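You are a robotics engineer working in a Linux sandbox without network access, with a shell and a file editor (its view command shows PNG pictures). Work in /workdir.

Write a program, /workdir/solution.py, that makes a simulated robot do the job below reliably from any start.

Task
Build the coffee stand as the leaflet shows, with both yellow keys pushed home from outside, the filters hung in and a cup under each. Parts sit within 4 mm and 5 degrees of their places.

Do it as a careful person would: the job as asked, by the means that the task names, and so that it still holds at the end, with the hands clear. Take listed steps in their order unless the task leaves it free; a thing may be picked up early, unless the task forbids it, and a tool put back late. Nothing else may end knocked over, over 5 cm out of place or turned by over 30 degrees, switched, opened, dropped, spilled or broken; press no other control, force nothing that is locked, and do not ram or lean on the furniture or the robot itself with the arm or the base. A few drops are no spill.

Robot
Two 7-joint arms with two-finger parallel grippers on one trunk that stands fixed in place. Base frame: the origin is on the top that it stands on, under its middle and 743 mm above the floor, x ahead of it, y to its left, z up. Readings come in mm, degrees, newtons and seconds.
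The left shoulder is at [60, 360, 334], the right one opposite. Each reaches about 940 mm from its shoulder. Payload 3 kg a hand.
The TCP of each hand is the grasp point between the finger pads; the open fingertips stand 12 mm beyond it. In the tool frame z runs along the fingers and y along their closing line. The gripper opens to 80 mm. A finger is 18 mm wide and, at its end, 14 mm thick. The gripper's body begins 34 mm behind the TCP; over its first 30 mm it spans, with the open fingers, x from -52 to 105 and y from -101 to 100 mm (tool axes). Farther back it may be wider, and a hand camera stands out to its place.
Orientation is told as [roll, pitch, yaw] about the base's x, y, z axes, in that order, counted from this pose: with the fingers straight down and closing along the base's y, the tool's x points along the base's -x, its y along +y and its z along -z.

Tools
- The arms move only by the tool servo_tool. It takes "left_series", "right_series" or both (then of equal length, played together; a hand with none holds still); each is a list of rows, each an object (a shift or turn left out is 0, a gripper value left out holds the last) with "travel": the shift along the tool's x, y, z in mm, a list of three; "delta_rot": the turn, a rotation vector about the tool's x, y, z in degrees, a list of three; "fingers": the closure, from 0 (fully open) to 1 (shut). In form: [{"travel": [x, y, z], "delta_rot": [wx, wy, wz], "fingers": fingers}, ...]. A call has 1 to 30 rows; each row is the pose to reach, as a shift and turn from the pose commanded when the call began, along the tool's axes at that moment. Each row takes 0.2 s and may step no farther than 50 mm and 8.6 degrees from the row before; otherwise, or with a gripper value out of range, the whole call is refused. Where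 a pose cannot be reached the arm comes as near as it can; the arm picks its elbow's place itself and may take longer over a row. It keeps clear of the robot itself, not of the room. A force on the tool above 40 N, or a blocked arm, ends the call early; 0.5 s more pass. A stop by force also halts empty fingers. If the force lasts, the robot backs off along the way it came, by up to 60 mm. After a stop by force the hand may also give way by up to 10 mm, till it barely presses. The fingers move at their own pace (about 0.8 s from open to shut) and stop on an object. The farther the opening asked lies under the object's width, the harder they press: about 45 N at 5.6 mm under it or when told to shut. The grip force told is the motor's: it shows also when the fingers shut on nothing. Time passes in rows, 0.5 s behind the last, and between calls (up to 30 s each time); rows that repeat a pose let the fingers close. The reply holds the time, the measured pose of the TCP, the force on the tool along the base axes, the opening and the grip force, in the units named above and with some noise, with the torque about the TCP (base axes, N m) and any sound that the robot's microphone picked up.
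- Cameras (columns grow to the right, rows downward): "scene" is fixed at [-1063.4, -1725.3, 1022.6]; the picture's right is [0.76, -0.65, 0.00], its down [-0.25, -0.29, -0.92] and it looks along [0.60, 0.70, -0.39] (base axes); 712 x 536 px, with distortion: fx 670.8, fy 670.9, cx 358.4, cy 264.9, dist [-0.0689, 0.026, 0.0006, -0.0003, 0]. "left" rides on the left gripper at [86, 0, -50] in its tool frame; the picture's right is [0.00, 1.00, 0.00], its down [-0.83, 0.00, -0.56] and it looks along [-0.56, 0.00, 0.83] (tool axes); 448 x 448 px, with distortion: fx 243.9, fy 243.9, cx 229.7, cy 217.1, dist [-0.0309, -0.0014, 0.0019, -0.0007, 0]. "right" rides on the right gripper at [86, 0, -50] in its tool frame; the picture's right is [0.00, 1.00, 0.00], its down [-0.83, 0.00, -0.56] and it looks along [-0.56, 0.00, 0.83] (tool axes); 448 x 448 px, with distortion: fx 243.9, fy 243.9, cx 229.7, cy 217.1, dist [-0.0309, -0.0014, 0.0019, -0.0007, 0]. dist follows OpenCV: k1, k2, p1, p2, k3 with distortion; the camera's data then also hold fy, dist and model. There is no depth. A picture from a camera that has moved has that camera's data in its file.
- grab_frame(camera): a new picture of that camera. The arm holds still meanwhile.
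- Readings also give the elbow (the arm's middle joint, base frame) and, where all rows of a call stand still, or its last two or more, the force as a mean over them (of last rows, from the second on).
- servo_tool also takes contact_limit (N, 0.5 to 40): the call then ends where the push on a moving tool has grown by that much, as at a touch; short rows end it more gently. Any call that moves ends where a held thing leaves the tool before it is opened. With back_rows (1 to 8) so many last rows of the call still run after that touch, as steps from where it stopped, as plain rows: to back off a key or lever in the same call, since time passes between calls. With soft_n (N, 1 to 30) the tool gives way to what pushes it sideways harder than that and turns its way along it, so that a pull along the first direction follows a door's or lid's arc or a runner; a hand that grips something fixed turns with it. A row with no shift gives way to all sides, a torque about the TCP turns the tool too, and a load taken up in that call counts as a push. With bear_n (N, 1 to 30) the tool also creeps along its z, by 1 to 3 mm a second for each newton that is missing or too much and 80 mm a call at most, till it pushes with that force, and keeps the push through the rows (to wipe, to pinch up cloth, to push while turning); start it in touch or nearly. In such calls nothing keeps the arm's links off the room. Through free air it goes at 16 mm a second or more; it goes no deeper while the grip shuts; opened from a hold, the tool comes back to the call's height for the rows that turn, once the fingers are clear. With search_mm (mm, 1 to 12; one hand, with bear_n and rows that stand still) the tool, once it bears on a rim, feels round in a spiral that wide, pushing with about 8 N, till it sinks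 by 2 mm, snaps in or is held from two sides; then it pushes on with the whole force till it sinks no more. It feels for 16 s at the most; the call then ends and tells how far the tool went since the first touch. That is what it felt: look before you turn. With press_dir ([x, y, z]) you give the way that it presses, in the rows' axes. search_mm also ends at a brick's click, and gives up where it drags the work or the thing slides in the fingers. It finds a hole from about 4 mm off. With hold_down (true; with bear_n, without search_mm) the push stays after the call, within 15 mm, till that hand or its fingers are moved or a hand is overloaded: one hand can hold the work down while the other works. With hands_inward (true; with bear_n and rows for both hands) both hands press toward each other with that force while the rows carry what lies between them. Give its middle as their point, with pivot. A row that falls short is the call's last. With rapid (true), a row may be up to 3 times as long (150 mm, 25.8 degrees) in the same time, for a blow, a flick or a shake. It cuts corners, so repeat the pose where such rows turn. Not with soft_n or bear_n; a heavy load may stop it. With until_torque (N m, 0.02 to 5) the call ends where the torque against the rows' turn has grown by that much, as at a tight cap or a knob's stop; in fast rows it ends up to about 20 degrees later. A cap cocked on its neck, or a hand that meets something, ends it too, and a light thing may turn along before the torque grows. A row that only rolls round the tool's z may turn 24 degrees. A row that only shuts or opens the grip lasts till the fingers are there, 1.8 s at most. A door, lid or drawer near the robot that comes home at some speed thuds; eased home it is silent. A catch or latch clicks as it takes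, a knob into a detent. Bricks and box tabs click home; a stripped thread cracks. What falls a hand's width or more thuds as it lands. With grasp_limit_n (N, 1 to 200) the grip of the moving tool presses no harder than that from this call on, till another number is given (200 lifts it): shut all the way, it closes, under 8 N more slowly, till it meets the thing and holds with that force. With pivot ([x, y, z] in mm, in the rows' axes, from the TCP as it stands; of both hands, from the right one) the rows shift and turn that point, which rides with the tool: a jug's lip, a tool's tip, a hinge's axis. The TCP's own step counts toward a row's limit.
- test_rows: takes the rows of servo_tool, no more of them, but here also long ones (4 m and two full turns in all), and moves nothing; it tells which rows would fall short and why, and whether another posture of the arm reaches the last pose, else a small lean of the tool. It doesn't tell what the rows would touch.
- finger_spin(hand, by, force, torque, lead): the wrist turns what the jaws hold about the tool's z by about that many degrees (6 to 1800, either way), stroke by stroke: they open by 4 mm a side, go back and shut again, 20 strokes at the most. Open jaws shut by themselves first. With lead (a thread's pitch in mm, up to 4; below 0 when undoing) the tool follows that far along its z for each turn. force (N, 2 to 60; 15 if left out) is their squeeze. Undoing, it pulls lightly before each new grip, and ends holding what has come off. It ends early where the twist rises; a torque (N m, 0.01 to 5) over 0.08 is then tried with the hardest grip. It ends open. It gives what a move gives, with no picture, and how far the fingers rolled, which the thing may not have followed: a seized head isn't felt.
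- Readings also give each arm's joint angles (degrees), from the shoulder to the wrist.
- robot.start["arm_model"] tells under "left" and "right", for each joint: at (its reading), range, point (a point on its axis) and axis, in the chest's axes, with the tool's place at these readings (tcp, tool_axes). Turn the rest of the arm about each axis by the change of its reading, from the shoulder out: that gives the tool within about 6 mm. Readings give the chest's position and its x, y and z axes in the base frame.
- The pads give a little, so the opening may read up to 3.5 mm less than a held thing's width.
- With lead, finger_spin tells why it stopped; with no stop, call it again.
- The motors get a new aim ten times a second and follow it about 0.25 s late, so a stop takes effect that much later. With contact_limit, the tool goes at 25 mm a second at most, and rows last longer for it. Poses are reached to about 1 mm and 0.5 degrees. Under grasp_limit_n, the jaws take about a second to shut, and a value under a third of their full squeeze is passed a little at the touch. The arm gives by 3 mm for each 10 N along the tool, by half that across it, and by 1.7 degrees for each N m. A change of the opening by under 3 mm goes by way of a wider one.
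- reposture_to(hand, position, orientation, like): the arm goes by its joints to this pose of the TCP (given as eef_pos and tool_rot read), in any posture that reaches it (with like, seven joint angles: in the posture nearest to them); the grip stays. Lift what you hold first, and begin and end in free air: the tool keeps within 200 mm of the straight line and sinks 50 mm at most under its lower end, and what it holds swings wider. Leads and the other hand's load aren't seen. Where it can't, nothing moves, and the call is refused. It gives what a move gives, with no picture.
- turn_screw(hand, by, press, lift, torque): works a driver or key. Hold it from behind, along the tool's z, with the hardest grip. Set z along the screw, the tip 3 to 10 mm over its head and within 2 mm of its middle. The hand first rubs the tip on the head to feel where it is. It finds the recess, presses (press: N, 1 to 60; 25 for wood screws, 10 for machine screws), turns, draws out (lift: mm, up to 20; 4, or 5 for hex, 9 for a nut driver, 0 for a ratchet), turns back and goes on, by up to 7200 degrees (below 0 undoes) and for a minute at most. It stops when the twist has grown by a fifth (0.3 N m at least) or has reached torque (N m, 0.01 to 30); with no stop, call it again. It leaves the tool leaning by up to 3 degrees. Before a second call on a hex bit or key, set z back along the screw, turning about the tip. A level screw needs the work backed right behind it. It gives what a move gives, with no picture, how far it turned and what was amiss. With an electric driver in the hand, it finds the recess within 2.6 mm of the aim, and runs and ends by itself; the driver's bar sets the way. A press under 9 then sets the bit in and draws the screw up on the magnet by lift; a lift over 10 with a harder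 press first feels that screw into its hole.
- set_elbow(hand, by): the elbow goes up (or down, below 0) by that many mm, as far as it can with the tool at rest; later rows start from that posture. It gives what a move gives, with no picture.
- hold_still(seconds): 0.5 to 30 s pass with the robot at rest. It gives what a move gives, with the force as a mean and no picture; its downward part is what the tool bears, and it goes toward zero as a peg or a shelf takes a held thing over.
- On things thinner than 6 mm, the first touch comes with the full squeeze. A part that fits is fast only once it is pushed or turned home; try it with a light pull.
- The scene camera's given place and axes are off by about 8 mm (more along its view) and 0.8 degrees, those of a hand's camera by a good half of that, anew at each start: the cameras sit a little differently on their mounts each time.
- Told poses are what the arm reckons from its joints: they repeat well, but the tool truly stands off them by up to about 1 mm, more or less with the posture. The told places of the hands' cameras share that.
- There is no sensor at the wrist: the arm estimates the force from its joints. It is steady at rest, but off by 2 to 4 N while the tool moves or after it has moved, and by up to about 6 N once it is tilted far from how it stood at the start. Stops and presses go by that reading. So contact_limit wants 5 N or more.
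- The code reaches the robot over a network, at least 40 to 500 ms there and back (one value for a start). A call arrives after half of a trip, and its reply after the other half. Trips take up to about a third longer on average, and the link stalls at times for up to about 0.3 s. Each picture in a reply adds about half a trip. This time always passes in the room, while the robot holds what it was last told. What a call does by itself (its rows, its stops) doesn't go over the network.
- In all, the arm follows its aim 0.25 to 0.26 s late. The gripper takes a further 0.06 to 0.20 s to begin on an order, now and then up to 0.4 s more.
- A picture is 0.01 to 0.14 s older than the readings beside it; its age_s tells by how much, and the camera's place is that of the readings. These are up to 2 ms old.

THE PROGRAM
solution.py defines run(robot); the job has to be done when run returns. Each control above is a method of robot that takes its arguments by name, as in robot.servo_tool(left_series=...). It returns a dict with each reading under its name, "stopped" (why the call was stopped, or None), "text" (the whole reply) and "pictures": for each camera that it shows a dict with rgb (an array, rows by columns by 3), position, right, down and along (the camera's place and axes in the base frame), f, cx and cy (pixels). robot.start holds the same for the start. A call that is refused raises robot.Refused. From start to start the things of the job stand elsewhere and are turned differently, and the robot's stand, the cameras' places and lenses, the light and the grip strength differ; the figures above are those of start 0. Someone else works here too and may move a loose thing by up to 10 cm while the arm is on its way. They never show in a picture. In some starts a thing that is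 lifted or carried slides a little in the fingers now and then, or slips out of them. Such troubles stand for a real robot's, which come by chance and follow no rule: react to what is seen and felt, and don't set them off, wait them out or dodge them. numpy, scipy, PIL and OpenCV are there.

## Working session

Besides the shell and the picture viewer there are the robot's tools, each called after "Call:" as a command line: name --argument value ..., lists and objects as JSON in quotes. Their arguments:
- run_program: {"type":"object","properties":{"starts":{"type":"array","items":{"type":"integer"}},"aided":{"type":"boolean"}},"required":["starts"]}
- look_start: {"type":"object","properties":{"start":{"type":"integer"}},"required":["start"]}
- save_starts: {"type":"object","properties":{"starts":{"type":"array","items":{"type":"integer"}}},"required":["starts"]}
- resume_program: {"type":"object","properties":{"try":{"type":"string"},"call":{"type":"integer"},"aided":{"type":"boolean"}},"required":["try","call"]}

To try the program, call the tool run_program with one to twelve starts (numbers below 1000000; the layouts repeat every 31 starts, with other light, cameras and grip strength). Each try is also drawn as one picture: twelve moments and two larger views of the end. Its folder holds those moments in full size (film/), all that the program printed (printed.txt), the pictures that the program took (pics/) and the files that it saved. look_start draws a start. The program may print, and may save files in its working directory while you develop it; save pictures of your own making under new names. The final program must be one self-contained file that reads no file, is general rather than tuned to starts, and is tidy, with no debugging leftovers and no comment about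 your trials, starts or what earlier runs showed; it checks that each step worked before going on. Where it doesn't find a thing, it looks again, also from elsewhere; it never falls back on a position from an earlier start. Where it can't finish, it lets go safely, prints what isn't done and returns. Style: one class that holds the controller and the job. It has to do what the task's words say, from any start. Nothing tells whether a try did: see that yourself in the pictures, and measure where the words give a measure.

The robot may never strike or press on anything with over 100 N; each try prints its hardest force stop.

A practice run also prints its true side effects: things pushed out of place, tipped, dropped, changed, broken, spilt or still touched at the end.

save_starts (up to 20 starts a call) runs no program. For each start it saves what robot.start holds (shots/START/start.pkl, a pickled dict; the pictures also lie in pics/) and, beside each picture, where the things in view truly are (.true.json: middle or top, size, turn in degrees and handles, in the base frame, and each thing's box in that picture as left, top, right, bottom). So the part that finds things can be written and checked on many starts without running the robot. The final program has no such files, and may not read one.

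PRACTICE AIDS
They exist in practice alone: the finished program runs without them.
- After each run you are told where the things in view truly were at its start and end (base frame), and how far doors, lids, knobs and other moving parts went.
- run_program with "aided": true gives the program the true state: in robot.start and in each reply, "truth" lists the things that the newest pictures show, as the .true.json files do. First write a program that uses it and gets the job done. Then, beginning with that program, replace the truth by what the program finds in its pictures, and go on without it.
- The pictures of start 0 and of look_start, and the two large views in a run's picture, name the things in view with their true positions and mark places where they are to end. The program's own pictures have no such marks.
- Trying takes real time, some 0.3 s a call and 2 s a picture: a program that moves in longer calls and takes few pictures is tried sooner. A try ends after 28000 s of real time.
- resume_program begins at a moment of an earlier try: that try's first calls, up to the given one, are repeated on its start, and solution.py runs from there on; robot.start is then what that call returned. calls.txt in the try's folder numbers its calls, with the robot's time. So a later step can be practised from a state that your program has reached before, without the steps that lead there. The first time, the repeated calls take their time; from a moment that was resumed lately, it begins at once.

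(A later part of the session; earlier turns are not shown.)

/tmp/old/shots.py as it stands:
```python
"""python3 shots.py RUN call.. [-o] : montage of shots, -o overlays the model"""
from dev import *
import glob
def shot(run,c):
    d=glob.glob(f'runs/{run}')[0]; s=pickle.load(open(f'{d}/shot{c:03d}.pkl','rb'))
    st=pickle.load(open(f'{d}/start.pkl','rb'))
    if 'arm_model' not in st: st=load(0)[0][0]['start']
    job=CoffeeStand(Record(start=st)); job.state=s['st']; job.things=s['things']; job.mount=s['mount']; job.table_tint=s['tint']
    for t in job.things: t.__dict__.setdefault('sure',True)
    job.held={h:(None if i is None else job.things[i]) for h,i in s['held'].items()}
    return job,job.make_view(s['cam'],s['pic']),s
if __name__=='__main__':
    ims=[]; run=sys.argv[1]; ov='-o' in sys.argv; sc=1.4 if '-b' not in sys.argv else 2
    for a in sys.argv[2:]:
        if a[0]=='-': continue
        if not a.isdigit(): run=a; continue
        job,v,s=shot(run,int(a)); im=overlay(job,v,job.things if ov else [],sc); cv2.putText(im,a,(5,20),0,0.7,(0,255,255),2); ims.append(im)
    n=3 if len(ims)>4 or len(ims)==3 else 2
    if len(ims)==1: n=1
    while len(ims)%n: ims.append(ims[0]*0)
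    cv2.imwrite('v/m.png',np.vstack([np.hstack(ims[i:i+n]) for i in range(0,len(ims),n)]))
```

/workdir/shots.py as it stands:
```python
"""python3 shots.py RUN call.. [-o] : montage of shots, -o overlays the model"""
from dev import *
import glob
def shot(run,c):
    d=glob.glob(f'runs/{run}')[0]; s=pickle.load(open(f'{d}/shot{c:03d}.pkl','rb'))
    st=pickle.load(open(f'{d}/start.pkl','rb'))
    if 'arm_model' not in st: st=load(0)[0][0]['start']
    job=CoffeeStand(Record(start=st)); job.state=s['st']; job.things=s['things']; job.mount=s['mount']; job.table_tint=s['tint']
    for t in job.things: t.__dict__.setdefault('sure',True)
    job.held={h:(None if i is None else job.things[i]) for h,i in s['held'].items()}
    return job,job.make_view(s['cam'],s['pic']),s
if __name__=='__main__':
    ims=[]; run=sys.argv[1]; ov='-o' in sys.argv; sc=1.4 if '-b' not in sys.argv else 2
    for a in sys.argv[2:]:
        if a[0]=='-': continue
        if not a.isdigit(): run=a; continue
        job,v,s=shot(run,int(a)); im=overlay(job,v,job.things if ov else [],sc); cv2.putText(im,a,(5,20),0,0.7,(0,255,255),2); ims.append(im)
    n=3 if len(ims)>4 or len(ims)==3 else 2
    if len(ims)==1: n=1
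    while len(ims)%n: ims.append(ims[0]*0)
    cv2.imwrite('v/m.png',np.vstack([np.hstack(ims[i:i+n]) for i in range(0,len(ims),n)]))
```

```bash
cd /workdir && cat src/40_find.py
```

```text
    # ------------------------------------------------------------------ finding the things

    @staticmethod
    def tint(view):
        """Each pixel's redness, blueness and brightness, as logarithms."""
        logs = np.log(cv2.GaussianBlur(view.rgb.astype(np.float32), (0, 0), 1) + 4)
        return np.dstack([logs[..., 0] - logs[..., 1], logs[..., 2] - logs[..., 1], logs[..., 1]])

    def learn_table(self, hand, views):
        """Notes how the table looks to a camera, which tells the camera's colour cast."""
        top = lattice(np.arange(130, 560, 10), np.arange(-650, 400, 10), [0])
        spots = [self.project(view, top) for view in views]
        self.table_tint[hand] = np.median(np.vstack(
            [self.sample(self.tint(v), s[self.in_picture(v, s)]) for v, s in zip(views, spots)]), axis=0)

    def colour(self, view, name):
        """How much each pixel has the named colour, from 0 to 1."""
        if view.colours is None:
            red, blue, light = np.moveaxis(self.tint(view) - self.table_tint[view.hand], 2, 0)
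            glare = ramp(view.rgb[..., :2].min(2).astype(np.float32), 215, 245)
            yellow = ramp(-blue + 0.25 * glare, 0.35, 0.5) * ramp(red + 0.15 * glare, -0.1, -0.02)
            wood = ramp(red + 0.6 * blue, 0.06, 0.16)
            view.colours = dict(
                wood=wood, paint=ramp(red, 0.36, 0.54), yellow=yellow * ramp(light, -0.6, -0.3) * (1 - wood),
                tan=ramp(red - blue, 0.14, 0.26) * (1 - wood) * (1 - yellow),
                white=ramp(blue - red, 0.06, 0.14) * ramp(light, -0.8, -0.4) * ramp(red, -0.3, -0.2),
                green=ramp(-red, 0.18, 0.3) * ramp(-blue, -0.15, -0.05),
                plain=ramp(-np.hypot(red, blue), -0.18, -0.12))
        return view.colours[name]

    def colour_at(self, name, points, views, steepness=4):
        """That colour's share at points of the room, over the views, and how well they are seen."""
        total, weight = np.zeros(len(points)), np.zeros(len(points))
        for view in views:
            spots = self.project(view, points)
            seen = np.flatnonzero(self.in_picture(view, spots))
            steep = unit(self.camera(view)[:3, 3] - points[seen])[:, 2] ** steepness + 0.02
            total[seen] += steep * self.sample(self.colour(view, name), spots[seen])
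            weight[seen] += steep
        return total / np.maximum(weight, 1e-6), weight

    def flat_guesses(self, kind, views, area, level=0.0):
        """Poses in an area at which a level thing's outline best matches its colour from above."""
        looks, body, cell = LOOKS[kind], SHAPES[kind], 3.0
        middle = (body.low + body.high) / 2 * [1, 1, 0]
        radius = int(np.linalg.norm(body.high[:2] - middle[:2]) / cell) + 7
        xs, ys = (np.arange(low - radius * cell, high + radius * cell, cell) for low, high in area)
        share, _ = self.colour_at(looks.colour, lattice(xs, ys, [level + looks.top]), views)
        chart = share.reshape(len(xs), len(ys)).astype(np.float32)
        if looks.colour == 'white':     # the robot is white too
            chart[xs < 135] = 0
        steps = np.arange(-radius, radius + 1) * cell
        depth = shape_distance(body, lattice(steps, steps, [looks.top - 1 - looks.rest]) + middle)
        inside, outside = (depth < 0) & (depth > -looks.band), (depth > 3) & (depth < 3 + looks.band)
        pattern = (inside / inside.sum() - outside / outside.sum()).reshape(len(steps), -1).astype(np.float32)
        scores = np.array([cv2.matchTemplate(chart, cv2.warpAffine(
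            pattern, cv2.getRotationMatrix2D((radius, radius), float(yaw), 1), pattern.shape), cv2.TM_CCORR)
            for yaw in looks.yaws])
        best, apart = scores.max(0), max(10, int(min(body.high[:2] - middle[:2]) / cell))
        for _ in range(12):
            i, j = np.unravel_index(np.argmax(best), best.shape)
            if best[i, j] < 0.12:
                break
            yield (shift(xs[i + radius], ys[j + radius], level + looks.rest)
                   @ turn('z', looks.yaws[np.argmax(scores[:, i, j])]) @ pose(-middle))
            best[max(i - apart, 0):i + apart + 1, max(j - apart, 0):j + apart + 1] = 0

    def spots(self, name, views, area):
        """Places over an area at which several views show a small patch of the named colour."""
        patches, rays = [], []
        for view in views:
            mask = (self.colour(view, name) > 0.5).astype(np.uint8)
            _, labels, stats, centres = cv2.connectedComponentsWithStats(mask)
            small = (stats[:, 4] >= 12) & (stats[:, 4] < 5000) & self.in_picture(view, np.nan_to_num(centres))
            for i in np.flatnonzero(small):
                left, top, width, height, size = stats[i]
                small[i] = mask[max(top - 12, 0):top + height + 12, max(left - 12, 0):left + width + 12].sum() < 2 * size
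            patch = small[labels].astype(np.float32)
            patches.append(0.6 * cv2.GaussianBlur(patch, (0, 0), 1.5) + 0.8 * cv2.GaussianBlur(patch, (0, 0), 5))
            if small.any():
                rays += [(self.camera(view)[:3, 3], ray) for ray in self.rays(view, centres[small]) if ray[2] < -0.3]
        if not rays:
            return []
        heights = np.arange(2, 250, 2.0)
        points = np.vstack([eye + np.outer((heights - eye[2]) / ray[2], ray) for eye, ray in rays])
        support, doubt = np.zeros(len(points)), np.zeros(len(points))
        for view, patch in zip(views, patches):
            pixels = self.project(view, points)
            seen, value = self.in_picture(view, pixels), self.sample(patch, pixels)
            support, doubt = support + seen * value, doubt + seen * (1 - value)
        within = np.all([(points[:, i] > low) & (points[:, i] < high) for i, (low, high) in enumerate(area)], axis=0)
        score = np.where(within & (support > 1.25), support - 0.25 * doubt, -np.inf).reshape(len(rays), -1)
        eyes, ways = np.array(rays).transpose(1, 0, 2)
        across = np.eye(3) - ways[:, :, None] * ways[:, None]
        places = []
        while len(places) < 7 and score.max() > -1:
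            ray, step = np.unravel_index(np.argmax(score), score.shape)
            place = points[ray * len(heights) + step]
            for reach in (12, 6, 4, 4):
                misses = (across @ (eyes - place)[..., None])[..., 0]
                weight = 1 / (1 + (np.linalg.norm(misses, axis=1) / reach) ** 4)
                place = place + np.linalg.solve(np.tensordot(weight, across, 1) + 0.01 * np.eye(3), weight @ misses)
            score[ray], score[np.linalg.norm(misses, axis=1) < 14] = -np.inf, -np.inf
            if all(np.linalg.norm(place - other) > 15 for other in places):
                places.append(place)
        return places

    def colour_rating(self, name, poses, inside, outside, views):
        """How well each pose puts some points on a colour and others off it."""
        poses = np.array(poses)
        points = np.r_[inside, outside] @ poses[:, :3, :3].transpose(0, 2, 1) + poses[:, None, :3, 3]
        share = self.colour_at(name, points.reshape(-1, 3), views, 0)[0].reshape(len(poses), -1)
        return share[:, :len(inside)].mean(1) - share[:, len(inside):].mean(1)

    def edge_rating(self, kind, poses, views):
        """How well each pose puts a shape's edges near edges in the views."""
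        ratings = np.zeros(len(poses))
        for view, (i, placed) in itertools.product(views, enumerate(poses)):
            seen_at = inverse(self.camera(view)) @ placed
            points, directions = (each[::8] for each in outline(SHAPES[kind], inverse(seen_at)[:3, 3]))
            local = carry(seen_at, points)
            seen = self.in_picture(view, self.pixels(view, local))
            if seen.any():
                error, strength, _ = self.match_edges(view, local[seen], directions[seen] @ seen_at[:3, :3].T, 3)
                ratings[i] += (strength * np.exp(-(error / 2) ** 2) - 0.25).sum()
        return ratings

    def clue(self, kind, view):
        """Two pictures: where a view shows a kind's colour, and which of its pixels can tell."""
        telling = self.in_picture(view, lattice(*map(np.arange, view.rgb.shape[:2]))[:, ::-1]).reshape(view.rgb.shape[:2])
        telling = telling.astype(np.uint8)
        for thing in (t for t in self.things if t.kind in ALIKE[kind]):
            local = carry(inverse(self.camera(view)), points_of(thing))
            if (local[:, 2] > 20).any():
                hull = cv2.convexHull(self.pixels(view, local[local[:, 2] > 20]).round().astype(np.int32))
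                cv2.fillConvexPoly(telling, hull, 0)
        colour = self.colour(view, LOOKS[kind].mark)
        return cv2.GaussianBlur(np.dstack([colour * telling, telling]).astype(np.float32), (0, 0), 1.5)

    def stray_guesses(self, kind, views, area):
        """Yields, place by place, the likely poses of a thing that may have fallen anyhow."""
        body, clues, chance = SHAPES[kind], [self.clue(kind, view) for view in views], np.random.default_rng(0)
        size, middle = np.linalg.norm(body.high - body.low), (body.low + body.high) / 2
        inside, outside = colour_probes(kind)

        def share(points, chosen):
            total = sum(self.sample(clues[i], self.project(views[i], points.reshape(-1, 3))) for i in chosen)
            return (total[:, 0] / (total[:, 1] + 0.7)).reshape(points.shape[:-1])

        def rate(poses, chosen):
            points = self.spread(poses @ pose(-middle), np.r_[inside, outside])[..., :3]
            shares = share(points, chosen)
            return (shares[:, :len(inside)].mean(1) - shares[:, len(inside):].mean(1)
                    - 0.3 * ramp(points[:, :len(inside), 2].min(1), -1, -15))

        def varied(poses, spread, lean):
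            steps = chance.normal(0, 1, (len(poses), 6)) * spread * np.r_[1, 1, 1, np.array([lean, lean, 1]) * 3 / size]
            poses = poses.copy()
            poses[:, :3, 3] += steps[:, :3]
            poses[:, :3, :3] = Rotation.from_rotvec(steps[:, 3:]).as_matrix() @ poses[:, :3, :3]
            return poses

        cells = lattice(*[np.arange(low, high, 8) for low, high in area], np.r_[6:110:8, 206:250:8])
        support = share(cells, range(len(views))) - 0.15 * ramp(cells[:, 2], 30, 200)
        cells, support = cells[support > 0.3], support[support > 0.3]
        fellows = distance_to([t for t in self.things if t.kind in (*ALIKE[kind], 'trunk')], cells, 9)
        borne = (fellows > 8) & ((cells[:, 2] < 60) | (distance_to(self.found(), cells, size) < size / 3))
        cells, support = cells[borne], support[borne]
        for _ in range(4):
            if not len(cells):
                return
            place = cells[np.argmax(support)]
            around = np.linalg.norm(cells - place, axis=1) < size / 2
            near = self.best_views(place, views)
            chosen, lean = [i for i, view in enumerate(views) if any(view is v for v in near)], float(size > 200)
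            seeds = chance.choice(cells[around], 3000, p=support[around] ** 4 / (support[around] ** 4).sum())
            cells, support = cells[~around], support[~around]
            spins = Rotation.from_rotvec(np.outer(chance.uniform(0, 7, 3000), UP)).as_matrix()
            spins = spins @ chance.choice([way.pose[:3, :3] for way in LYING[kind]], 3000)
            spins[:int(1500 * lean)] = Rotation.random(3000, chance).as_matrix()[:int(1500 * lean)]
            poses = np.tile(np.eye(4), (3000, 1, 1))
            poses[:, :3, :3], poses[:, :3, 3] = spins, seeds + (spins @ (middle - chance.choice(inside, 3000))[..., None])[..., 0]
            poses = poses[np.argsort(-rate(poses, chosen))[:80]]
            for spread in (10, 7, 5, 3, 2, 1):
                brood = np.concatenate([poses[None], varied(np.tile(poses, (20, 1, 1)), spread * size ** 0.5 / 10, lean).reshape(20, -1, 4, 4)])
                ratings = rate(brood.reshape(-1, 4, 4), chosen).reshape(21, -1)
                poses, ratings = brood[ratings.argmax(0), np.arange(len(poses))], ratings.max(0)
            poses = [p @ pose(-middle) for p in poses[ratings > max(0.75 * ratings.max(), 0.1)]]
            yield near, self.best_guesses(kind, poses, near, 6)

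    def best_guesses(self, kind, poses, views, count):
        """Those of the poses whose edges fit the views best, and that differ from each other."""
        guesses = []
        for i in np.argsort(-self.edge_rating(kind, poses, views)):
            if len(guesses) < count and all(np.any(np.greater(gap(poses[i], other), (20, 15))) for other in guesses):
                guesses.append(poses[i])
        return guesses

    def filter_guesses(self, place, views):
        """Poses of a filter whose grip is at a green spot."""
        inside, outside = lattice(np.arange(-21, 22, 7), [-4.5, 4.5], [-4.5, 4.5]), lattice([-33, 33], [0], [0])
        poses = [pose(place) @ turn('yz', rise, yaw) for rise in range(-80, 81, 16) for yaw in range(0, 180, 12)]
        chance = np.random.default_rng(0)
        for spread in (6, 4, 2, 1, 0):
            ratings = self.colour_rating('green', poses, inside, outside, views)
            grip = poses[np.argmax(ratings)]
            poses = [grip] + [grip @ twist(step) for step in chance.normal(0, spread, (150, 6)) * [1.5, .6, .6, 0, .04, .04]]
        if ratings.max() < 0.3:
            return []
        poses = [grip @ turn('xz', roll, end) @ shift(-np.mean(GRIP_X), 0, -GRIP_Z)
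                 for end in (0, 180) for roll in range(0, 360, 10)]
        poses = [p for p in poses if carry(p, np.r_[ring(0, 40, 3), [(0, 0, -85)]])[:, 2].min() > -18
                 and (p[2, 2] > -0.5 or p[2, 3] < 60)]
        return self.best_guesses('filter', poses, views, 3)

    def best_views(self, point, views, count=5):
        """The views that show a point from nearest and steepest."""
        seeing = [v for v in views if self.in_picture(v, self.project(v, point[None]))[0]]
        offsets = [self.camera(v)[:3, 3] - point for v in seeing]
        return [seeing[i] for i in np.argsort([o @ o / max(o[2], 1) for o in offsets])[:count]]

    def guesses(self, kind, views, area):
        """Yields, for each place where such a thing may lie as usual, the views of it and its likely poses."""
        if kind == 'filter':
            for place in self.spots('green', views, area):
                near = self.best_views(place, views)
                yield near, self.filter_guesses(place, near)
        for guess in self.flat_guesses(kind, views, area) if LOOKS[kind].top else ():
            near, poses = self.best_views(self.middle(part(kind, guess)), views), [guess]
            if kind == 'upright':
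                poses.append(guess @ shift(228) @ turn('z', 180))
            elif kind == 'leaflet':
                poses.append(guess @ shift(200) @ turn('z', 180))
            elif kind == 'cup':
                cup = part(kind, guess)
                self.snap(cup, near, FLAT * (np.arange(6) < 3), 8)
                poses = self.handle_guesses(cup, near)
            yield near, poses

    def handle_ratings(self, cup, views):
        """How well the views show a cup's handle at each turn of the cup, two degrees apart."""
        turns = cup.pose @ np.array([turn('z', yaw) for yaw in range(0, 360, 2)])
        ratings, others = np.zeros(len(turns)), [part('bowl', cup.pose)] + self.besides(cup)
        for view in views:
            camera = self.camera(view)
            edges = np.array([outline(SHAPES['handle'], carry(inverse(placed), camera[:3, 3])) for placed in turns])[:, :, ::4]
            directions = (edges[:, 1] @ turns[:, :3, :3].transpose(0, 2, 1)).reshape(-1, 3)
            points = (edges[:, 0] @ turns[:, :3, :3].transpose(0, 2, 1) + cup.pose[:3, 3]).reshape(-1, 3)
            seen = self.in_sight(view, points, others) & (np.abs((unit(points - camera[:3, 3]) * directions).sum(1)) < 0.93)
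            if seen.any():
                local = carry(inverse(camera), points[seen])
                error, strength, _ = self.match_edges(view, local, directions[seen] @ camera[:3, :3], 2)
                shown = strength * np.exp(-(error / np.maximum(1, 220 / local[:, 2])) ** 2) - 0.3
                ratings += np.bincount(np.flatnonzero(seen) // edges.shape[2], shown, len(turns))
        return ratings

    def handle_guesses(self, cup, views):
        """The two likeliest poses of a cup whose body is known."""
        ratings, yaws = self.handle_ratings(cup, views), np.arange(0, 360, 2)
        first = yaws[np.argmax(ratings)]
        second = yaws[np.argmax(np.where(np.cos(np.radians(yaws - first)) < 0.96, ratings, -np.inf))]
        return [cup.pose @ turn('z', yaw) for yaw in (first, second)]

    def twins(self, thing, views):
        """Other poses in which a fallen thing would fill nearly the same room."""
        if thing.kind == 'cup':
            flipped = part('cup', thing.pose @ shift(z=58) @ turn('x', 180))
            return self.handle_guesses(thing, views) + self.handle_guesses(flipped, views)
        return [thing.pose @ shift(210) @ turn('z', 180)] if thing.kind == 'upright' else []

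    @staticmethod
    def middle(thing):
        body = SHAPES[thing.kind]
        return carry(thing.pose, (body.low + body.high) / 2)

    def overlaps(self, thing, others, share=0.2):
        """Whether a thing would stand inside one of the others, or is one of them seen again."""
        edges = carry(thing.pose, SHAPES[thing.kind].points[::6])
        edges += 2 * unit(self.middle(thing) - edges) - [0, 0, 1]
        return ((distance_to(others, edges, 5) < -0.5).mean() > share or edges[:, 2].min() < -15
                or any(np.linalg.norm(self.middle(t) - self.middle(thing)) < 18
                       for t in others if t.kind == thing.kind))

    def flattened(self, thing):
        """The nearest pose in which a thing lies flat on the table or on another thing."""
        way = max(LYING[thing.kind], key=lambda way: way.pose[2, :3] @ thing.pose[2, :3])
        spin = Rotation.align_vectors(UP, thing.pose[:3, :3] @ way.pose[2, :3])[0].as_matrix()
        placed = pose(self.middle(thing), spin) @ pose(-self.middle(thing)) @ thing.pose
        under = np.r_[self.middle(thing)[None], (points_of(thing)[::9] + self.middle(thing)) / 2] * [1, 1, 0]
        levels = [level for level in LEVELS
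                  if not level or distance_to(self.besides(thing), under + (level - 1) * UP, 1).min() < 0]
        placed[2, 3] = min(way.pose[2, 3] + np.array(levels), key=lambda z: abs(z - placed[2, 3]))
        return placed

    def locate(self, thing, views, spread=8):
        """Fits a thing to the views. One that can fall is taken to lie flat unless it clearly leans."""
        if thing.kind not in ALIKE:
            return self.refit(thing, views, LOOKS[thing.kind].freedom, spread)
        if thing.kind in ('upright', 'board') and thing.pose[2, 2] < 0:     # both its faces are alike
            thing.pose = thing.pose @ shift(z=14 * (thing.kind == 'board')) @ turn('x', 180)
        flat, leaning = part(thing.kind, self.flattened(thing)), part(thing.kind, thing.pose)
        known, self.things = self.things, self.besides(thing)
        self.refit(flat, views, FLAT, spread)
        if flat.match < 0.7:
            self.refit(leaning, views, FREE, spread)
            again = part(thing.kind, self.flattened(leaning))
            self.refit(again, views, FLAT, spread / 2)
            flat = max(flat, again, key=merit)
        leans = np.any(np.greater(gap(leaning.pose, self.flattened(leaning)), (5, 4))) and points_of(leaning)[:, 2].min() > -5
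        best = leaning if leans and leaning.match > flat.match + 0.12 and merit(leaning) > merit(flat) else flat
        self.things, thing.pose, thing.match, thing.seen = known, best.pose, best.match, best.seen

    def credible(self, thing, views):
        """Whether a fitted thing matches the views, has its colour, and rests on something."""
        if thing.kind not in ALIKE or thing.match < LOOKS[thing.kind].least:
            return thing.match >= LOOKS[thing.kind].least
        points = points_of(thing)
        air = min(points[:, 2].min(), distance_to(self.besides(thing), points, 9).min())
        return air < 7 and self.off_top(points).min() < 120 and self.has_colour(thing, views)

    def has_colour(self, thing, views):
        points = carry(thing.pose, colour_probes(thing.kind)[0])
        return self.colour_at(LOOKS[thing.kind].mark, points, views, 0)[0].mean() > 0.2

    def detect(self, kind, views, wanted, area=TABLE, fallen=False):
        """Up to so many things of a kind that the views show and that aren't known yet, best first."""
        found, guesses = [], itertools.islice(self.guesses(kind, views, area), 4 if fallen else None)
        if kind in ALIKE and (fallen or kind == 'key'):
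            guesses = itertools.chain(guesses, self.stray_guesses(kind, views, area))
        for near, poses in guesses:
            tries = [part(kind, p) for p in poses]
            tries = [t for t in tries if not self.overlaps(t, self.things + [f for f in found if plain(f)], 0.5)]
            for thing in tries:
                self.locate(thing, near)
            best = max(tries, key=merit, default=None)
            for twin in self.twins(best, near) if fallen and best and best.match > 0.25 else ():
                tries.append(part(kind, twin))
                self.locate(tries[-1], near)
            if self.chatty: print('   ', kind, [(self.middle(t).round(), t.pose[2, :3].round(1), round(heading(t.pose)), round(float(t.match), 2), int(t.seen)) for t in tries])  #DEV
            tries = [t for t in tries if self.credible(t, near) and not self.overlaps(t, self.things)]
            ranked, found = sorted(found + sorted(tries, key=merit)[-1:], key=lambda t: -(merit(t) if fallen else t.match)), []
            for thing in ranked:
                found += [] if self.overlaps(thing, found) else [thing]
            if sum(map(plain, found)) >= wanted:
                break
        return found[:wanted]

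    def found(self):
        return [thing for thing in self.things if thing.kind in LOOKS]

    def missing(self, kind):
        return LOOKS[kind].count - sum(thing.kind == kind for thing in self.things)

    def calibrate(self, views):
        """Fits the cameras' mounts to the largest things, and then exactly to the finger pads."""
        own = {hand: [view for view in views if view.hand == hand] for hand in HANDS}
        for hand in HANDS:
            self.find_pads(hand, own[hand], 14)
            self.learn_table(hand, own[hand])
        for kind in ('base', 'board', 'rack', 'upright'):
            self.things += self.detect(kind, views, self.missing(kind))
        self.fit(self.found(), views, reaches=(8, 6, 6, 4, 4, 3, 3, 2, 2), calibrate=True)
        for hand in HANDS:
            self.find_pads(hand, own[hand], 2)
        self.fit(self.found(), views, reaches=(3, 2, 2, 2), calibrate=True, pads=True)
        self.things = [thing for thing in self.things if thing.kind != 'upright']
```

```bash
cd /workdir && grep -n -A32 "def filter_shape\|def filter_solids\|filter" src/10_shapes.py | head -150; cat pk.py; cat devhook.py; cat lg2.sh
```

```text
94:SHOULDER_Z, BOARD_TOP = 200.0, 214.0    # the filter board's underside and top in the stand
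95-ALONG_X = turn('y', 90)                 # spins a profile about x instead of z
96-SHEET = turn('y', -58)                  # the leaflet's face: x up the sheet, z out of it
97-BAG = [(30.8, -1), (29, -15), (26.5, -35), (21, -55), (17.3, -70), (10.7, -79), (3, -85.3)]
98-HANDLE = [(29, 0, 49), (43, 0, 47.5), (46.5, 0, 42.5), (46.5, 0, 27), (41, 0, 20.5), (29, 0, 17)]    # of a cup
99-BASE_RIM = resample(frame_line(0, 155, 65, 7), 10)[0]
100:GRIP_X, GRIP_Z, GRIP_RADIUS = (60.0, 106.0), 8.7, 6.9   # the green grip of a filter
101-
102-
103-def base_shape():
104-    mortises = [box((s * MORTISE_X - 7.5, -18.5, 9), (s * MORTISE_X + 7.5, 18.5, 40)) for s in SIDES]
105-    seats = [shell([(0, SEAT_Z + 5), (26, SEAT_Z + 5)], 5, shift(s * SEAT_X)) for s in SIDES]
106-    lines = [frame_line(0, 155, 65, BASE_TOP)]
107-    lines += [frame_line(s * MORTISE_X, 7.5, 18.5, BASE_TOP) for s in SIDES]
108-    return shape([box((-155, -65, 0), (155, 65, BASE_TOP))], mortises + seats, lines)
109-
110-
111-def board_shape():
112-    holes = [box((s * MORTISE_X - 7.5, -16.5, -9), (s * MORTISE_X + 7.5, 16.5, 23)) for s in SIDES]
113-    holes += [shell([(0, -9), (0, 23)], 34, shift(s * SEAT_X)) for s in SIDES]
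114-    lines = [frame_line(0, 155, 50, z) for z in (0, 14)] + [ring(s * SEAT_X, 34, z) for s in SIDES for z in (0, 14)]
115-    lines += [frame_line(s * MORTISE_X, 7.5, 16.5, 14) for s in SIDES]
116-    return shape([box((-155, -50, 0), (155, 50, 14))], holes, lines)
117-
118-
119-def upright_shape():
120-    """Lying flat, x runs from its foot to its head, and z through its thickness. Both faces are painted."""
121-    solids = [box((0, -18, -7), (20, 18, 7)), box((20, -25, -7), (190, 25, 7)),
122-              box((190, -16, -7), (228, 16, 7))]
123-    half = [(3, 17.8), (20, 17.8), (20, 24.4), (190, 24.4), (190, 15.8), (222, 15.8)]
124-    lines = [[(x, s * y, z) for x, y in half] for s in SIDES for z in (-7, 7)]
125-    lines += [frame_line(209, 5, 5.5, z) for z in (-7, 7)]
126-    lines += [[(x, -14, s * z), (x, 14, s * z)] for x, z in ((0, 6), (228, 5.5)) for s in SIDES]
127-    lines += [ring(105 + s * x, 2.6, z) for x in (21, 41, 61) for s in SIDES for z in (-7, 7)]
128-    lines += [ring(105, 2.2, z) for z in (-7, 7)]
129-    lines += [[(105 + s * x, -17, z), (105 + s * x, 17, z)] for x in (72.3, 73.5) for s in SIDES for z in (-7, 7)]
130-    return shape(solids, [box((204, -5.5, -9), (214, 5.5, 9))], lines)
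131-
132-
--
150:def filter_shape():
151-    """The origin is the middle of the rim's underside; the handle points along x."""
152-    near, far = GRIP_X
153-    solids = [shell([(r - 1.5, z + 0.5) for r, z in BAG] + [(0, -84)], 1.5),
154-              shell([(32, 2.5), (37.5, 2.5)], 2.5),
155-              shell([(0, 41), (0, near)], 1.5, shift(z=5) @ ALONG_X),
156-              shell([(0, near + 7.5), (0, far - 7)], GRIP_RADIUS, shift(z=GRIP_Z) @ ALONG_X)]
157-    tubes = [(ring(0, 37.5, 2.5), 2.5), (ring(0, 32, 2.5), 2.5),
158-             ([(near + 3, 0, GRIP_Z), (far - 5, 0, GRIP_Z)], GRIP_RADIUS)]
159-    tubes += [([(x, -2 * y, GRIP_Z - 2 * z), (x, 2 * y, GRIP_Z + 2 * z)], 6.5)
160-              for x in (near + 6.5, far - 6.5) for y, z in ((1, 0), (0, 1))]
161-    return shape(solids, (), (), tubes, BAG)
162-
163-
164-def rack_shape():
165-    solids = [box((-110, -45, 88), (110, 45, 100)), box((-110, -50, 0), (110, 50, 12))]
166-    solids += [box((s * 110, -45, 0), (s * 98, 45, 100)) for s in SIDES]
167-    holes = [shell([(0, 80), (0, 110)], 34, shift(s * SEAT_X)) for s in SIDES]
168-    lines = [frame_line(0, 110, 45, 100)] + [ring(s * SEAT_X, 34, 100) for s in SIDES]
169-    return shape(solids, holes, lines)
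170-
171-
172-def leaflet_shape():
173-    """The origin is the middle of the sheet's lower edge; x points away from the reader."""
174-    solids = [box((0, -212, -8), (313, 212, 0), SHEET), box((0, -212, 0), (200, 212, 6)),
175-              box((25, -212, 0), (200, 212, 35)), box((95, -212, 0), (200, 212, 145))]
176-    return shape(solids, (), [carry(SHEET, frame_line(156, 156, 210, 0))])
177-
178-
179-def trunk_shape():
180-    """What stands fixed on the table: the camera mast and the feet of both arms."""
181-    solids = [shell([(0, 0), (0, 55)], 52, shift(-25)), box((-140, -35, 55), (32, 35, 105)),
182-              shell([(0, 90), (0, 900)], 26, shift(-5) @ turn('y', -9))]
--
232:    return surface(SHAPES[kind], dict(key=6, cup=8, filter=8, leaflet=25, trunk=25).get(kind, 11))
233-
234-
235-@functools.cache
236-def colour_probes(kind):
237-    """Points within a shape, where its colour shows, and points just around it."""
238-    body, chance = SHAPES[kind], np.random.default_rng(0)
239-    points = chance.uniform(body.low - 12, body.high + 12, (20000, 3))
240-    depth = shape_distance(COLOURED.get(kind, body), points)
241-    level = (np.abs(points[:, 2] - (body.low[2] + body.high[2]) / 2) < 4) | (kind not in ('upright', 'board'))
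242-    return points[depth < -1.5][:40], points[(depth > 5) & (depth < 10) & level][:50]
243-
244-
245-def pad_edges(opening):
246-    """The edges of both dark finger pads, with the direction that leads off the pad."""
247-    edges = []
248-    for side in SIDES:
249-        inner, outer = side * (opening / 2 + 3), side * (opening / 2 + 8.5)
250-        edges += [([(9, inner, 12), (9, outer, 12)], (0, 0, 1)),
251-                  ([(9, outer, 11), (9, outer, -4)], (0, side, 0)),
252-                  ([(8, outer, -5), (-8, outer, -5)], (0, side, 0)),
253-                  ([(-9, outer, -5), (-9, inner, -5)], (-1, 0, 0))]
254-    samples = [(*resample(line, 1.5), away) for line, away in edges]
255-    return (np.vstack([s[0] for s in samples]), np.vstack([s[1] for s in samples]),
256-            np.vstack([np.tile(s[2], (len(s[0]), 1)) for s in samples]))
257-
258-
259-SHAPES = dict(base=base_shape(), board=board_shape(), upright=upright_shape(), key=key_shape(),
260:              cup=cup_shape(), filter=filter_shape(), rack=rack_shape(), leaflet=leaflet_shape(),
261-              trunk=trunk_shape(), bowl=shape(cup_shape().solids[:1]),
262-              handle=shape(cup_shape().solids[1:], tubes=[(HANDLE, 2.8)]),
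263-              stroke=shape([box((-40, -105, -190), (40, 105, -34)), box((-55, -20, -190), (112, 20, -34)),
264-                            shell([(0, -150), (0, -380)], 60)]),            # the room that a hand needs to come in
265-              beyond=shape([box((212, -110, 0), (400, 190, 1400))]),        # the post behind the leaflet
266-              clutter=shape([box((140, -900, 0), (900, 600, 270)),          # where anything may stand, unseen
267-                             box((790, -900, 0), (900, 600, 1400))]))
268-COLOURED = dict(upright=shape([box((28, -21, -7), (182, 21, 7))]),  # where a thing's colour is, if not all over it
269:                cup=shape([shell([(0, 24), (0, 34)], 27)]), filter=shape(SHAPES['filter'].solids[-1:]))
270-
271-
272-def part(kind, placed):
273-    """A thing in the room; `seat` tells its place in the stand once it is there."""
274-    return Record(identity=object(), kind=kind, pose=placed, seat=None, in_hand=None, sure=True, checked=False,
275-                  shifts=0, match=0.0, seen=0)
276-
277-
278-def points_of(thing):
279-    return carry(thing.pose, load_points(thing.kind))
280-
281-
282-def distance_to(things, points, reach):
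283-    """The signed distance from each point to the nearest thing, or `reach` where that is less."""
284-    reach = np.broadcast_to(reach, len(points)).astype(float)
285-    nearest = reach.copy()
286-    if not len(points):
287-        return nearest
288-    points = np.ascontiguousarray(points.T)
289-    low, high = points.min(1) - reach.max(), points.max(1) + reach.max()
290-    for thing in things:
291-        body, spin = SHAPES[thing.kind], thing.pose[:3, :3]
292-        centre, half = (body.low + body.high) / 2, (body.high - body.low) / 2
293-        middle, extent = carry(thing.pose, centre), np.abs(spin) @ half
294-        if (middle + extent < low).any() or (middle - extent > high).any():
295-            continue
296-        local = spin.T @ (points - middle[:, None])
297-        near = np.flatnonzero((np.abs(local) - half[:, None]).max(0) < np.maximum(nearest, 0))
298-        if len(near):
299-            nearest[near] = np.minimum(nearest[near], shape_distance(body, local[:, near].T + centre))
300-    return nearest
301-
"""pk.py RUN CALL .. : plan view of checkpoints"""
from t22 import *
import plan2d
def last(run): return max(int(f.split('ck')[-1][:-4]) for f in glob.glob(f'runs/{run}/ck*.pkl'))
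if __name__=='__main__':
    a=sys.argv[1:]; ims=[plan2d.draw(ck(r,int(c) or last(r)).things,r+' '+c,.55) for r,c in zip(a[::2],a[1::2])]
    cv2.imwrite('v/m.png',np.hstack(ims))
# ---- dev only
import sys, time, pickle, os, traceback, json, warnings
np.set_printoptions(precision=1, suppress=True, linewidth=200)
LIMIT = 1500
class Dev(CoffeeStand):
    def __init__(self, robot):
        self.logf = open('log.txt', 'w'); self.t0 = time.time(); self.ncall = 0; self.truth = robot.start.get('truth')
        if robot.start.get('t', 1) > 0.01:
            d, c = [l.split() for l in open('/workdir/resume.txt') if l.split()[0].split('start')[1].split('_')[0] == str(start_no())][-1]
            vars(self).update(pickle.load(open('/workdir/runs/%s/ck%s.pkl' % (d, c), 'rb')))
            self.robot = robot; self.resumed = True; self.state = dict(self.state, **robot.start)
        else:
            self.resumed = False
            super().__init__(robot)
    def checkpoint(self):
        d = {k: v for k, v in vars(self).items() if k not in ('robot', 'logf', 't0', 'resumed')}
        d['state'] = {k: v for k, v in self.state.items() if k != 'pictures'}
        pickle.dump(d, open('ck%d.pkl' % self.ncall, 'wb')); self.log('CHECKPOINT', self.ncall)
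    def log(self, *a):
        print('[%d %.0fs r%.0f]' % (self.ncall, self.state['t'], time.time() - self.t0), *[round(float(x), 2) if isinstance(x, float) else x for x in a], file=self.logf, flush=True)
    def note(self, *a):
        self.log(*a)
        if a[0] in ('set', 'seek', 'sits') and self.truth:
            key = dict(filter='cloth', board='board', base='base').get(a[1], a[1])
            self.log('    truth', [(t['centre'], t['yaw'], t.get('tilt')) for t in self.truth if key in t['name']], [(t['centre'], t['yaw']) for t in self.truth if 'base' in t['name']], 'mine', [(self.middle(t).round(1).tolist(), round(heading(t.pose))) for t in self.all(a[1])])
    def act(self, control, **k):
        self.ncall += 1
        if self.ncall > LIMIT: raise SystemExit('DEV LIMIT')
        h = k.get('hand') or ('left' if 'left_series' in k else 'right')
        try:
            r = super().act(control, **k)
        except self.robot.Refused as e:
            self.log(' ', control, h, 'REFUSED', e, np.degrees(self.joints(h)).round(), np.round(k.get('like', 0)), np.round(k.get('position', 0))); raise
        s = self.state
        extra = ' '.join('%s=%s' % (a[:6], b) for a, b in k.items() if a not in ('hand', 'left_series', 'right_series', 'position', 'orientation', 'like', 'press_dir'))
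        if control == 'reposture_to': extra = 'dq=%.0f' % np.abs(np.array(k['like']) - s[h + '_joint angles']).max()
        snd = [l for l in s['text'].splitlines() if 'sound' in l.lower() or 'heard' in l.lower() or 'micro' in l.lower()]
        self.log(' ', control[:5], h[0], extra, np.array(s[h + '_eef_pos']), 'F', np.array(s[h + '_contact_force']), 'op', s[h + '_opening'], ('TOUCH' if 'as much as was asked' in (r or '') else (r or '')[:110]), *snd)
        odd = [l for l in s['text'].splitlines() if not l.startswith(('t:', 'left', 'right', 'chest', 'stopped', 'stops so'))]
        if odd: self.log('     TEXT', ' | '.join(odd)[:400])
        return r
    def look(self, hand):
        self.ncall += 1
        r = self.robot.grab_frame(camera=hand); self.truth = r.get('truth')
        shot = dict(cam=hand, pic=r['pictures'][hand], st={k: v for k, v in self.state.items() if k != 'pictures'}, truth=r.get('truth'), call=self.ncall,
                    things=[Record(**vars(t)) for t in self.things], mount=dict(self.mount), tint=dict(self.table_tint), held={h: next((i for i, t in enumerate(self.things) if t is self.held[h]), None) for h in HANDS})
        pickle.dump(shot, open('shot%03d.pkl' % self.ncall, 'wb'))
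        self.log('  look', hand[0])
        return self.make_view(hand, r['pictures'][hand])
    def load_world(self, n):
        self.things, self.mount, self.table_tint, self.top = pickle.load(open('/workdir/sv/full%d.pkl' % n, 'rb'))
        self.things = [part(t.kind, t.pose) for t in self.things]
def start_no():
    return int(os.getcwd().split('start')[-1].split('_')[0])
def run(robot):
    job = Dev(robot)
    pickle.dump({k: v for k, v in robot.start.items() if k != 'pictures'}, open('start.pkl', 'wb'))
    try:
        main(job)
    except (Exception, SystemExit):
        job.log(traceback.format_exc()); print(traceback.format_exc()[-400:])
def main(job):
    job.build()
bash lg.sh $1 | awk '{k=$0; sub(/^\[[^]]*\]/,"",k); if(k!=p) print; p=k}' | grep -v "stock\|in-hand search\|seek base True" | awk '/SETBACK no way/{n++; if(n>2) next} /seek/{if(n>2) next} {print}' | sed 's/ [0-9]*s\]/]/; s/None False/rest/; s/  */ /g' | cut -c1-${2:-100}
```

```bash
cd /workdir && ls runs | grep ^021 && grep -n "sits cup\|seek cup\|stand \[" runs/021_start49/log.txt | tail -40 | cut -c1-200; grep -h "sits cup" runs/021_*/log.txt | cut -c1-100 | awk '{print $6,$7,$8}' | sort -k2 -n | tail -20
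```

```text
021_start36
021_start45
021_start46
021_start47
021_start49
021_start50
021_start53
021_start55
021_start57
021_start58
021_start60
021_start61
639:[471 774s r1621] stand [('ba', 0.55, 83), ('bo', 0.62, 430)] [ 0.1 -1.3] 0.2
662:[484 798s r1682] stand [('ba', 0.08, 4), ('bo', 0.46, 143), ('cu', 0.0, 0), ('cu', 0.35, 54), ('up', 0.66, 38), ('up', 0.0, 0)] [ 0.1 -1.4] 0.0
667:[487 801s r1695] stand [('ba', 0.0, 0), ('bo', 0.41, 153), ('cu', 0.0, 0), ('cu', 0.3, 33), ('up', 0.35, 136), ('up', 0.0, 0)] [-0.  -1.2] 0.0
677:[495 810s r1726] stand [('ba', 0.0, 0), ('bo', 0.29, 183)] [ 0.2 -0.1] 0.1
731:[532 871s r1837] stand [('ba', 0.2, 32), ('bo', 0.0, 0), ('cu', 0.0, 0), ('cu', 0.0, 0), ('up', 0.0, 0), ('up', 0.13, 42)] [ 0. -0.] 0.0
767:[557 905s r1895] stand [('ba', 0.76, 312), ('bo', 0.81, 197)] [ 0.1 -0. ] 0.0
771:[557 905s r1895] stand [('ba', 0.76, 312), ('bo', 0.81, 197)] [ 0.1 -0. ] 0.0
775:[557 905s r1895] stand [('ba', 0.76, 312), ('bo', 0.81, 197)] [ 0.1 -0. ] 0.0
777:[557 905s r1895] sits cup True 3.8 1.6
791:[569 925s r1922] stand [('ba', 0.65, 230), ('bo', 0.82, 939)] [-0.2 -0.2] 0.1
793:[569 925s r1922] sits cup True 4.1 1.5
795:[569 925s r1922] seek cup True [316.1 -71.4  58.8] [0. 0. 1.] 0.72 False
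797:[569 925s r1922] stand [('ba', 0.65, 230), ('bo', 0.82, 939)] [-0.2 -0.2] 0.1
799:[569 925s r1923] sits cup True 3.2 2.9
801:[569 925s r1923] stand [('ba', 0.65, 230), ('bo', 0.82, 939)] [-0.2 -0.2] 0.1
805:[569 925s r1923] stand [('ba', 0.65, 230), ('bo', 0.82, 939)] [-0.2 -0.2] 0.1
820:[580 944s r1948] stand [('ba', 0.66, 154), ('bo', 0.79, 720)] [-0.1 -0.1] 0.1
838:[589 955s r1966] seek cup True [316.2 -71.1  58.8] [0. 0. 1.] 0.71 False
853:[599 967s r1984] seek cup True [316.3 -71.1  58.8] [0. 0. 1.] 0.69 False
867:[608 977s r1999] seek cup True [316.3 -71.1  58.8] [0. 0. 1.] 0.72 False
882:[618 988s r2015] seek cup True [316.2 -71.1  58.8] [0. 0. 1.] 0.67 False
896:[627 999s r2030] seek cup True [316.  -71.1  58.8] [0. 0. 1.] 0.71 False
911:[637 1010s r2047] seek cup True [316.1 -71.   58.8] [0. 0. 1.] 0.67 False
925:[646 1021s r2063] seek cup True [316.2 -71.   58.8] [0. 0. 1.] 0.72 False
940:[656 1032s r2079] seek cup True [316.2 -71.3  58.8] [0. 0. 1.] 0.7 False
954:[665 1043s r2094] seek cup True [316.2 -71.1  58.8] [0. 0. 1.] 0.75 False
969:[675 1054s r2109] seek cup True [316.2 -71.2  58.8] [0. 0. 1.] 0.71 False
983:[684 1064s r2124] seek cup True [316.2 -71.1  58.8] [0. 0. 1.] 0.73 False
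998:[694 1076s r2141] seek cup True [316.4 -71.2  58.8] [0. 0. 1.] 0.69 False
1012:[703 1086s r2155] seek cup True [316.4 -71.1  58.8] [0. 0. 1.] 0.72 False
1027:[713 1098s r2171] seek cup True [316.6 -71.1  58.8] [0. 0. 1.] 0.68 False
1041:[722 1108s r2186] seek cup True [316.5 -71.1  58.8] [0. 0. 1.] 0.72 False
1056:[732 1120s r2201] seek cup True [316.1 -71.   58.8] [0. 0. 1.] 0.68 False
1070:[741 1130s r2216] seek cup True [316.3 -71.3  58.8] [0. 0. 1.] 0.73 False
1085:[751 1142s r2233] seek cup True [316.2 -71.1  58.8] [0. 0. 1.] 0.67 False
1099:[760 1152s r2249] seek cup True [316.3 -71.2  58.8] [0. 0. 1.] 0.71 False
1114:[770 1164s r2265] seek cup True [316.5 -71.5  58.8] [0. 0. 1.] 0.68 False
1128:[779 1174s r2281] seek cup True [316.3 -71.5  58.8] [0. 0. 1.] 0.73 False
1143:[789 1186s r2297] seek cup True [316.2 -71.4  58.8] [0. 0. 1.] 0.68 False
1157:[798 1196s r2312] seek cup True [316.  -71.3  58.8] [0. 0. 1.] 0.74 False
True 2.4 1.1
True 2.4 4.8
True 2.5 0.5
True 2.5 1.9
True 2.6 2.8
True 2.6 3.5
True 2.7 0.9
True 2.7 4.7
True 2.7 7.2
True 2.8 1.8
True 3.0 1.6
True 3.2 0.8
True 3.2 2.9
True 3.5 3.1
True 3.7 1.8
True 3.8 1.6
True 4.1 1.5
True 4.3 4.8
True 5.6 7.4
True 5.9 7.6
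```

```bash
cd /workdir && grep -n "sits filter\|confirm filter\|MOVE filter" runs/021_start58/log.txt | cut -c1-160 | tail -30; tail -5 runs/021_start58/log.txt | cut -c1-600; cat t22.py | head -40
```

```text
606:[429 897s r1802] confirm filter 0.68 353 [0.5 0.2]
607:[429 897s r1802] sits filter True 0.5 0.2
612:[429 897s r1805] MOVE filter left to 1 True [358.5 -57.6 214. ] cost 0.6 w 13.5
624:[440 922s r1833] confirm filter 0.77 520 [1.4 1.8]
634:[449 940s r1862] confirm filter 0.45 461 [1.8 5.9]
640:[452 945s r1874] confirm filter 0.46 469 [1.9 5.6]
651:[458 957s r1896] confirm filter 0.79 252 [0.7 3.5]
652:[458 957s r1896] sits filter True 2.5 3.5
657:[458 957s r1901] MOVE filter right to None False [ 190.2 -728.4   37.5] cost 12.0 w 13.5
667:[467 978s r1923] confirm filter 0.69 705 [1.2 1.1]
675:[474 990s r1940] confirm filter 0.85 322 [4.4 7.7]
685:[481 1005s r1970] confirm filter 0.78 317 [0.4 7.7]
694:[488 1016s r1986] confirm filter 0.26 341 [10.3  9.5]
707:[497 1030s r2002] confirm filter 0.38 605 [22.6 10.7]
710:[497 1030s r2016] MOVE filter right to -1 False [ 358.9 -161.6  214. ] cost 5.9 w 13.5
720:[506 1055s r2039] confirm filter 0.69 761 [2.9 0.7]
732:[517 1076s r2070] confirm filter 0.5 457 [4.7 1.9]
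737:[520 1080s r2078] confirm filter 0.45 451 [4.9 1.5]
752:[529 1096s r2109] confirm filter 0.58 349 [1.1 0.2]
753:[529 1096s r2109] sits filter True 1.2 0.2
758:[529 1096s r2114] MOVE filter left to -1 True [ 358.9 -161.6  214. ] cost 1.1 w 13.5
770:[540 1122s r2139] confirm filter 0.77 419 [1.8 1.2]
778:[547 1134s r2155] confirm filter 0.56 371 [0.7 0.7]
783:[550 1138s r2161] confirm filter 0.55 369 [0.4 1.1]
793:[556 1148s r2175] confirm filter 0.79 208 [2.  2.6]
794:[556 1148s r2175] sits filter True 2.2 2.6
868:[598 1233s r2277] confirm filter 0.6 750 [3.3 0.7]
869:[598 1233s r2277] sits filter True 3.1 0.7
880:[598 1233s r2278] confirm filter 0.73 710 [2.1 1.4]
881:[598 1233s r2278] sits filter True 2.7 1.4
[598 1233s r2278] CHECKPOINT 598
[598 1233s r2278] CHECKPOINT 598
[599 1239s r2283]   repos l dq=1 [504.1 336.4 402.2] F [ 0.6 -1.3 -1.3] op 80.1 
[600 1242s r2286]   repos l dq=2 [381.5 636.6 431.2] F [ 0.7 -1.8 -1.4] op 80.1 
[601 1245s r2289]   repos l dq=0 [ 94.9 763.4 459.8] F [ 0.3 -1.2 -0.2] op 80.1 
from shots import *
import __main__
class U(pickle.Unpickler):
    def find_class(s,m,n): return super().find_class(m,n)
def ck(run,c):
    job=CoffeeStand.__new__(CoffeeStand); vars(job).update(pickle.load(open(f'runs/{run}/ck{c}.pkl','rb'))); return job
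if __name__=='__main__':
    job=ck('015_start12',480)
    for t in job.things: t.sure=True
    k=[t for t in job.all('key') if not t.seat][0]; k.pose=shift(342.1,153.8,0)@turn('z',-88)@shift(-7)
    m=job.part_move('key'); print(m.hand,np.degrees(m.taking()),np.degrees(m.setting)); print(np.degrees(job.arms['left'].limits))
    job.held['left']=k;k.in_hand=inverse(m.grasp.pose)
    w=job.route('left',m.taking(),m.setting,16,25)
    for q in w: print(np.degrees(q),job.forward('left',q)[0][0,:3,3],job.arm_room('left',q[None],job.besides(k)))
_ck=ck
def ck(run,c):
    job=_ck(run,c)
    for a in job.arms.values(): a.__dict__.setdefault('dead_ends',[])
    return job
def ck(run,c):
    cs=sorted(int(f.split('ck')[-1][:-4]) for f in glob.glob(f'runs/{run}/ck*.pkl')); c=max([x for x in cs if x<=c] or cs[:1])
    job=_ck(run,c)
    for a in job.arms.values(): a.__dict__.setdefault('dead_ends',[])
    return job
```

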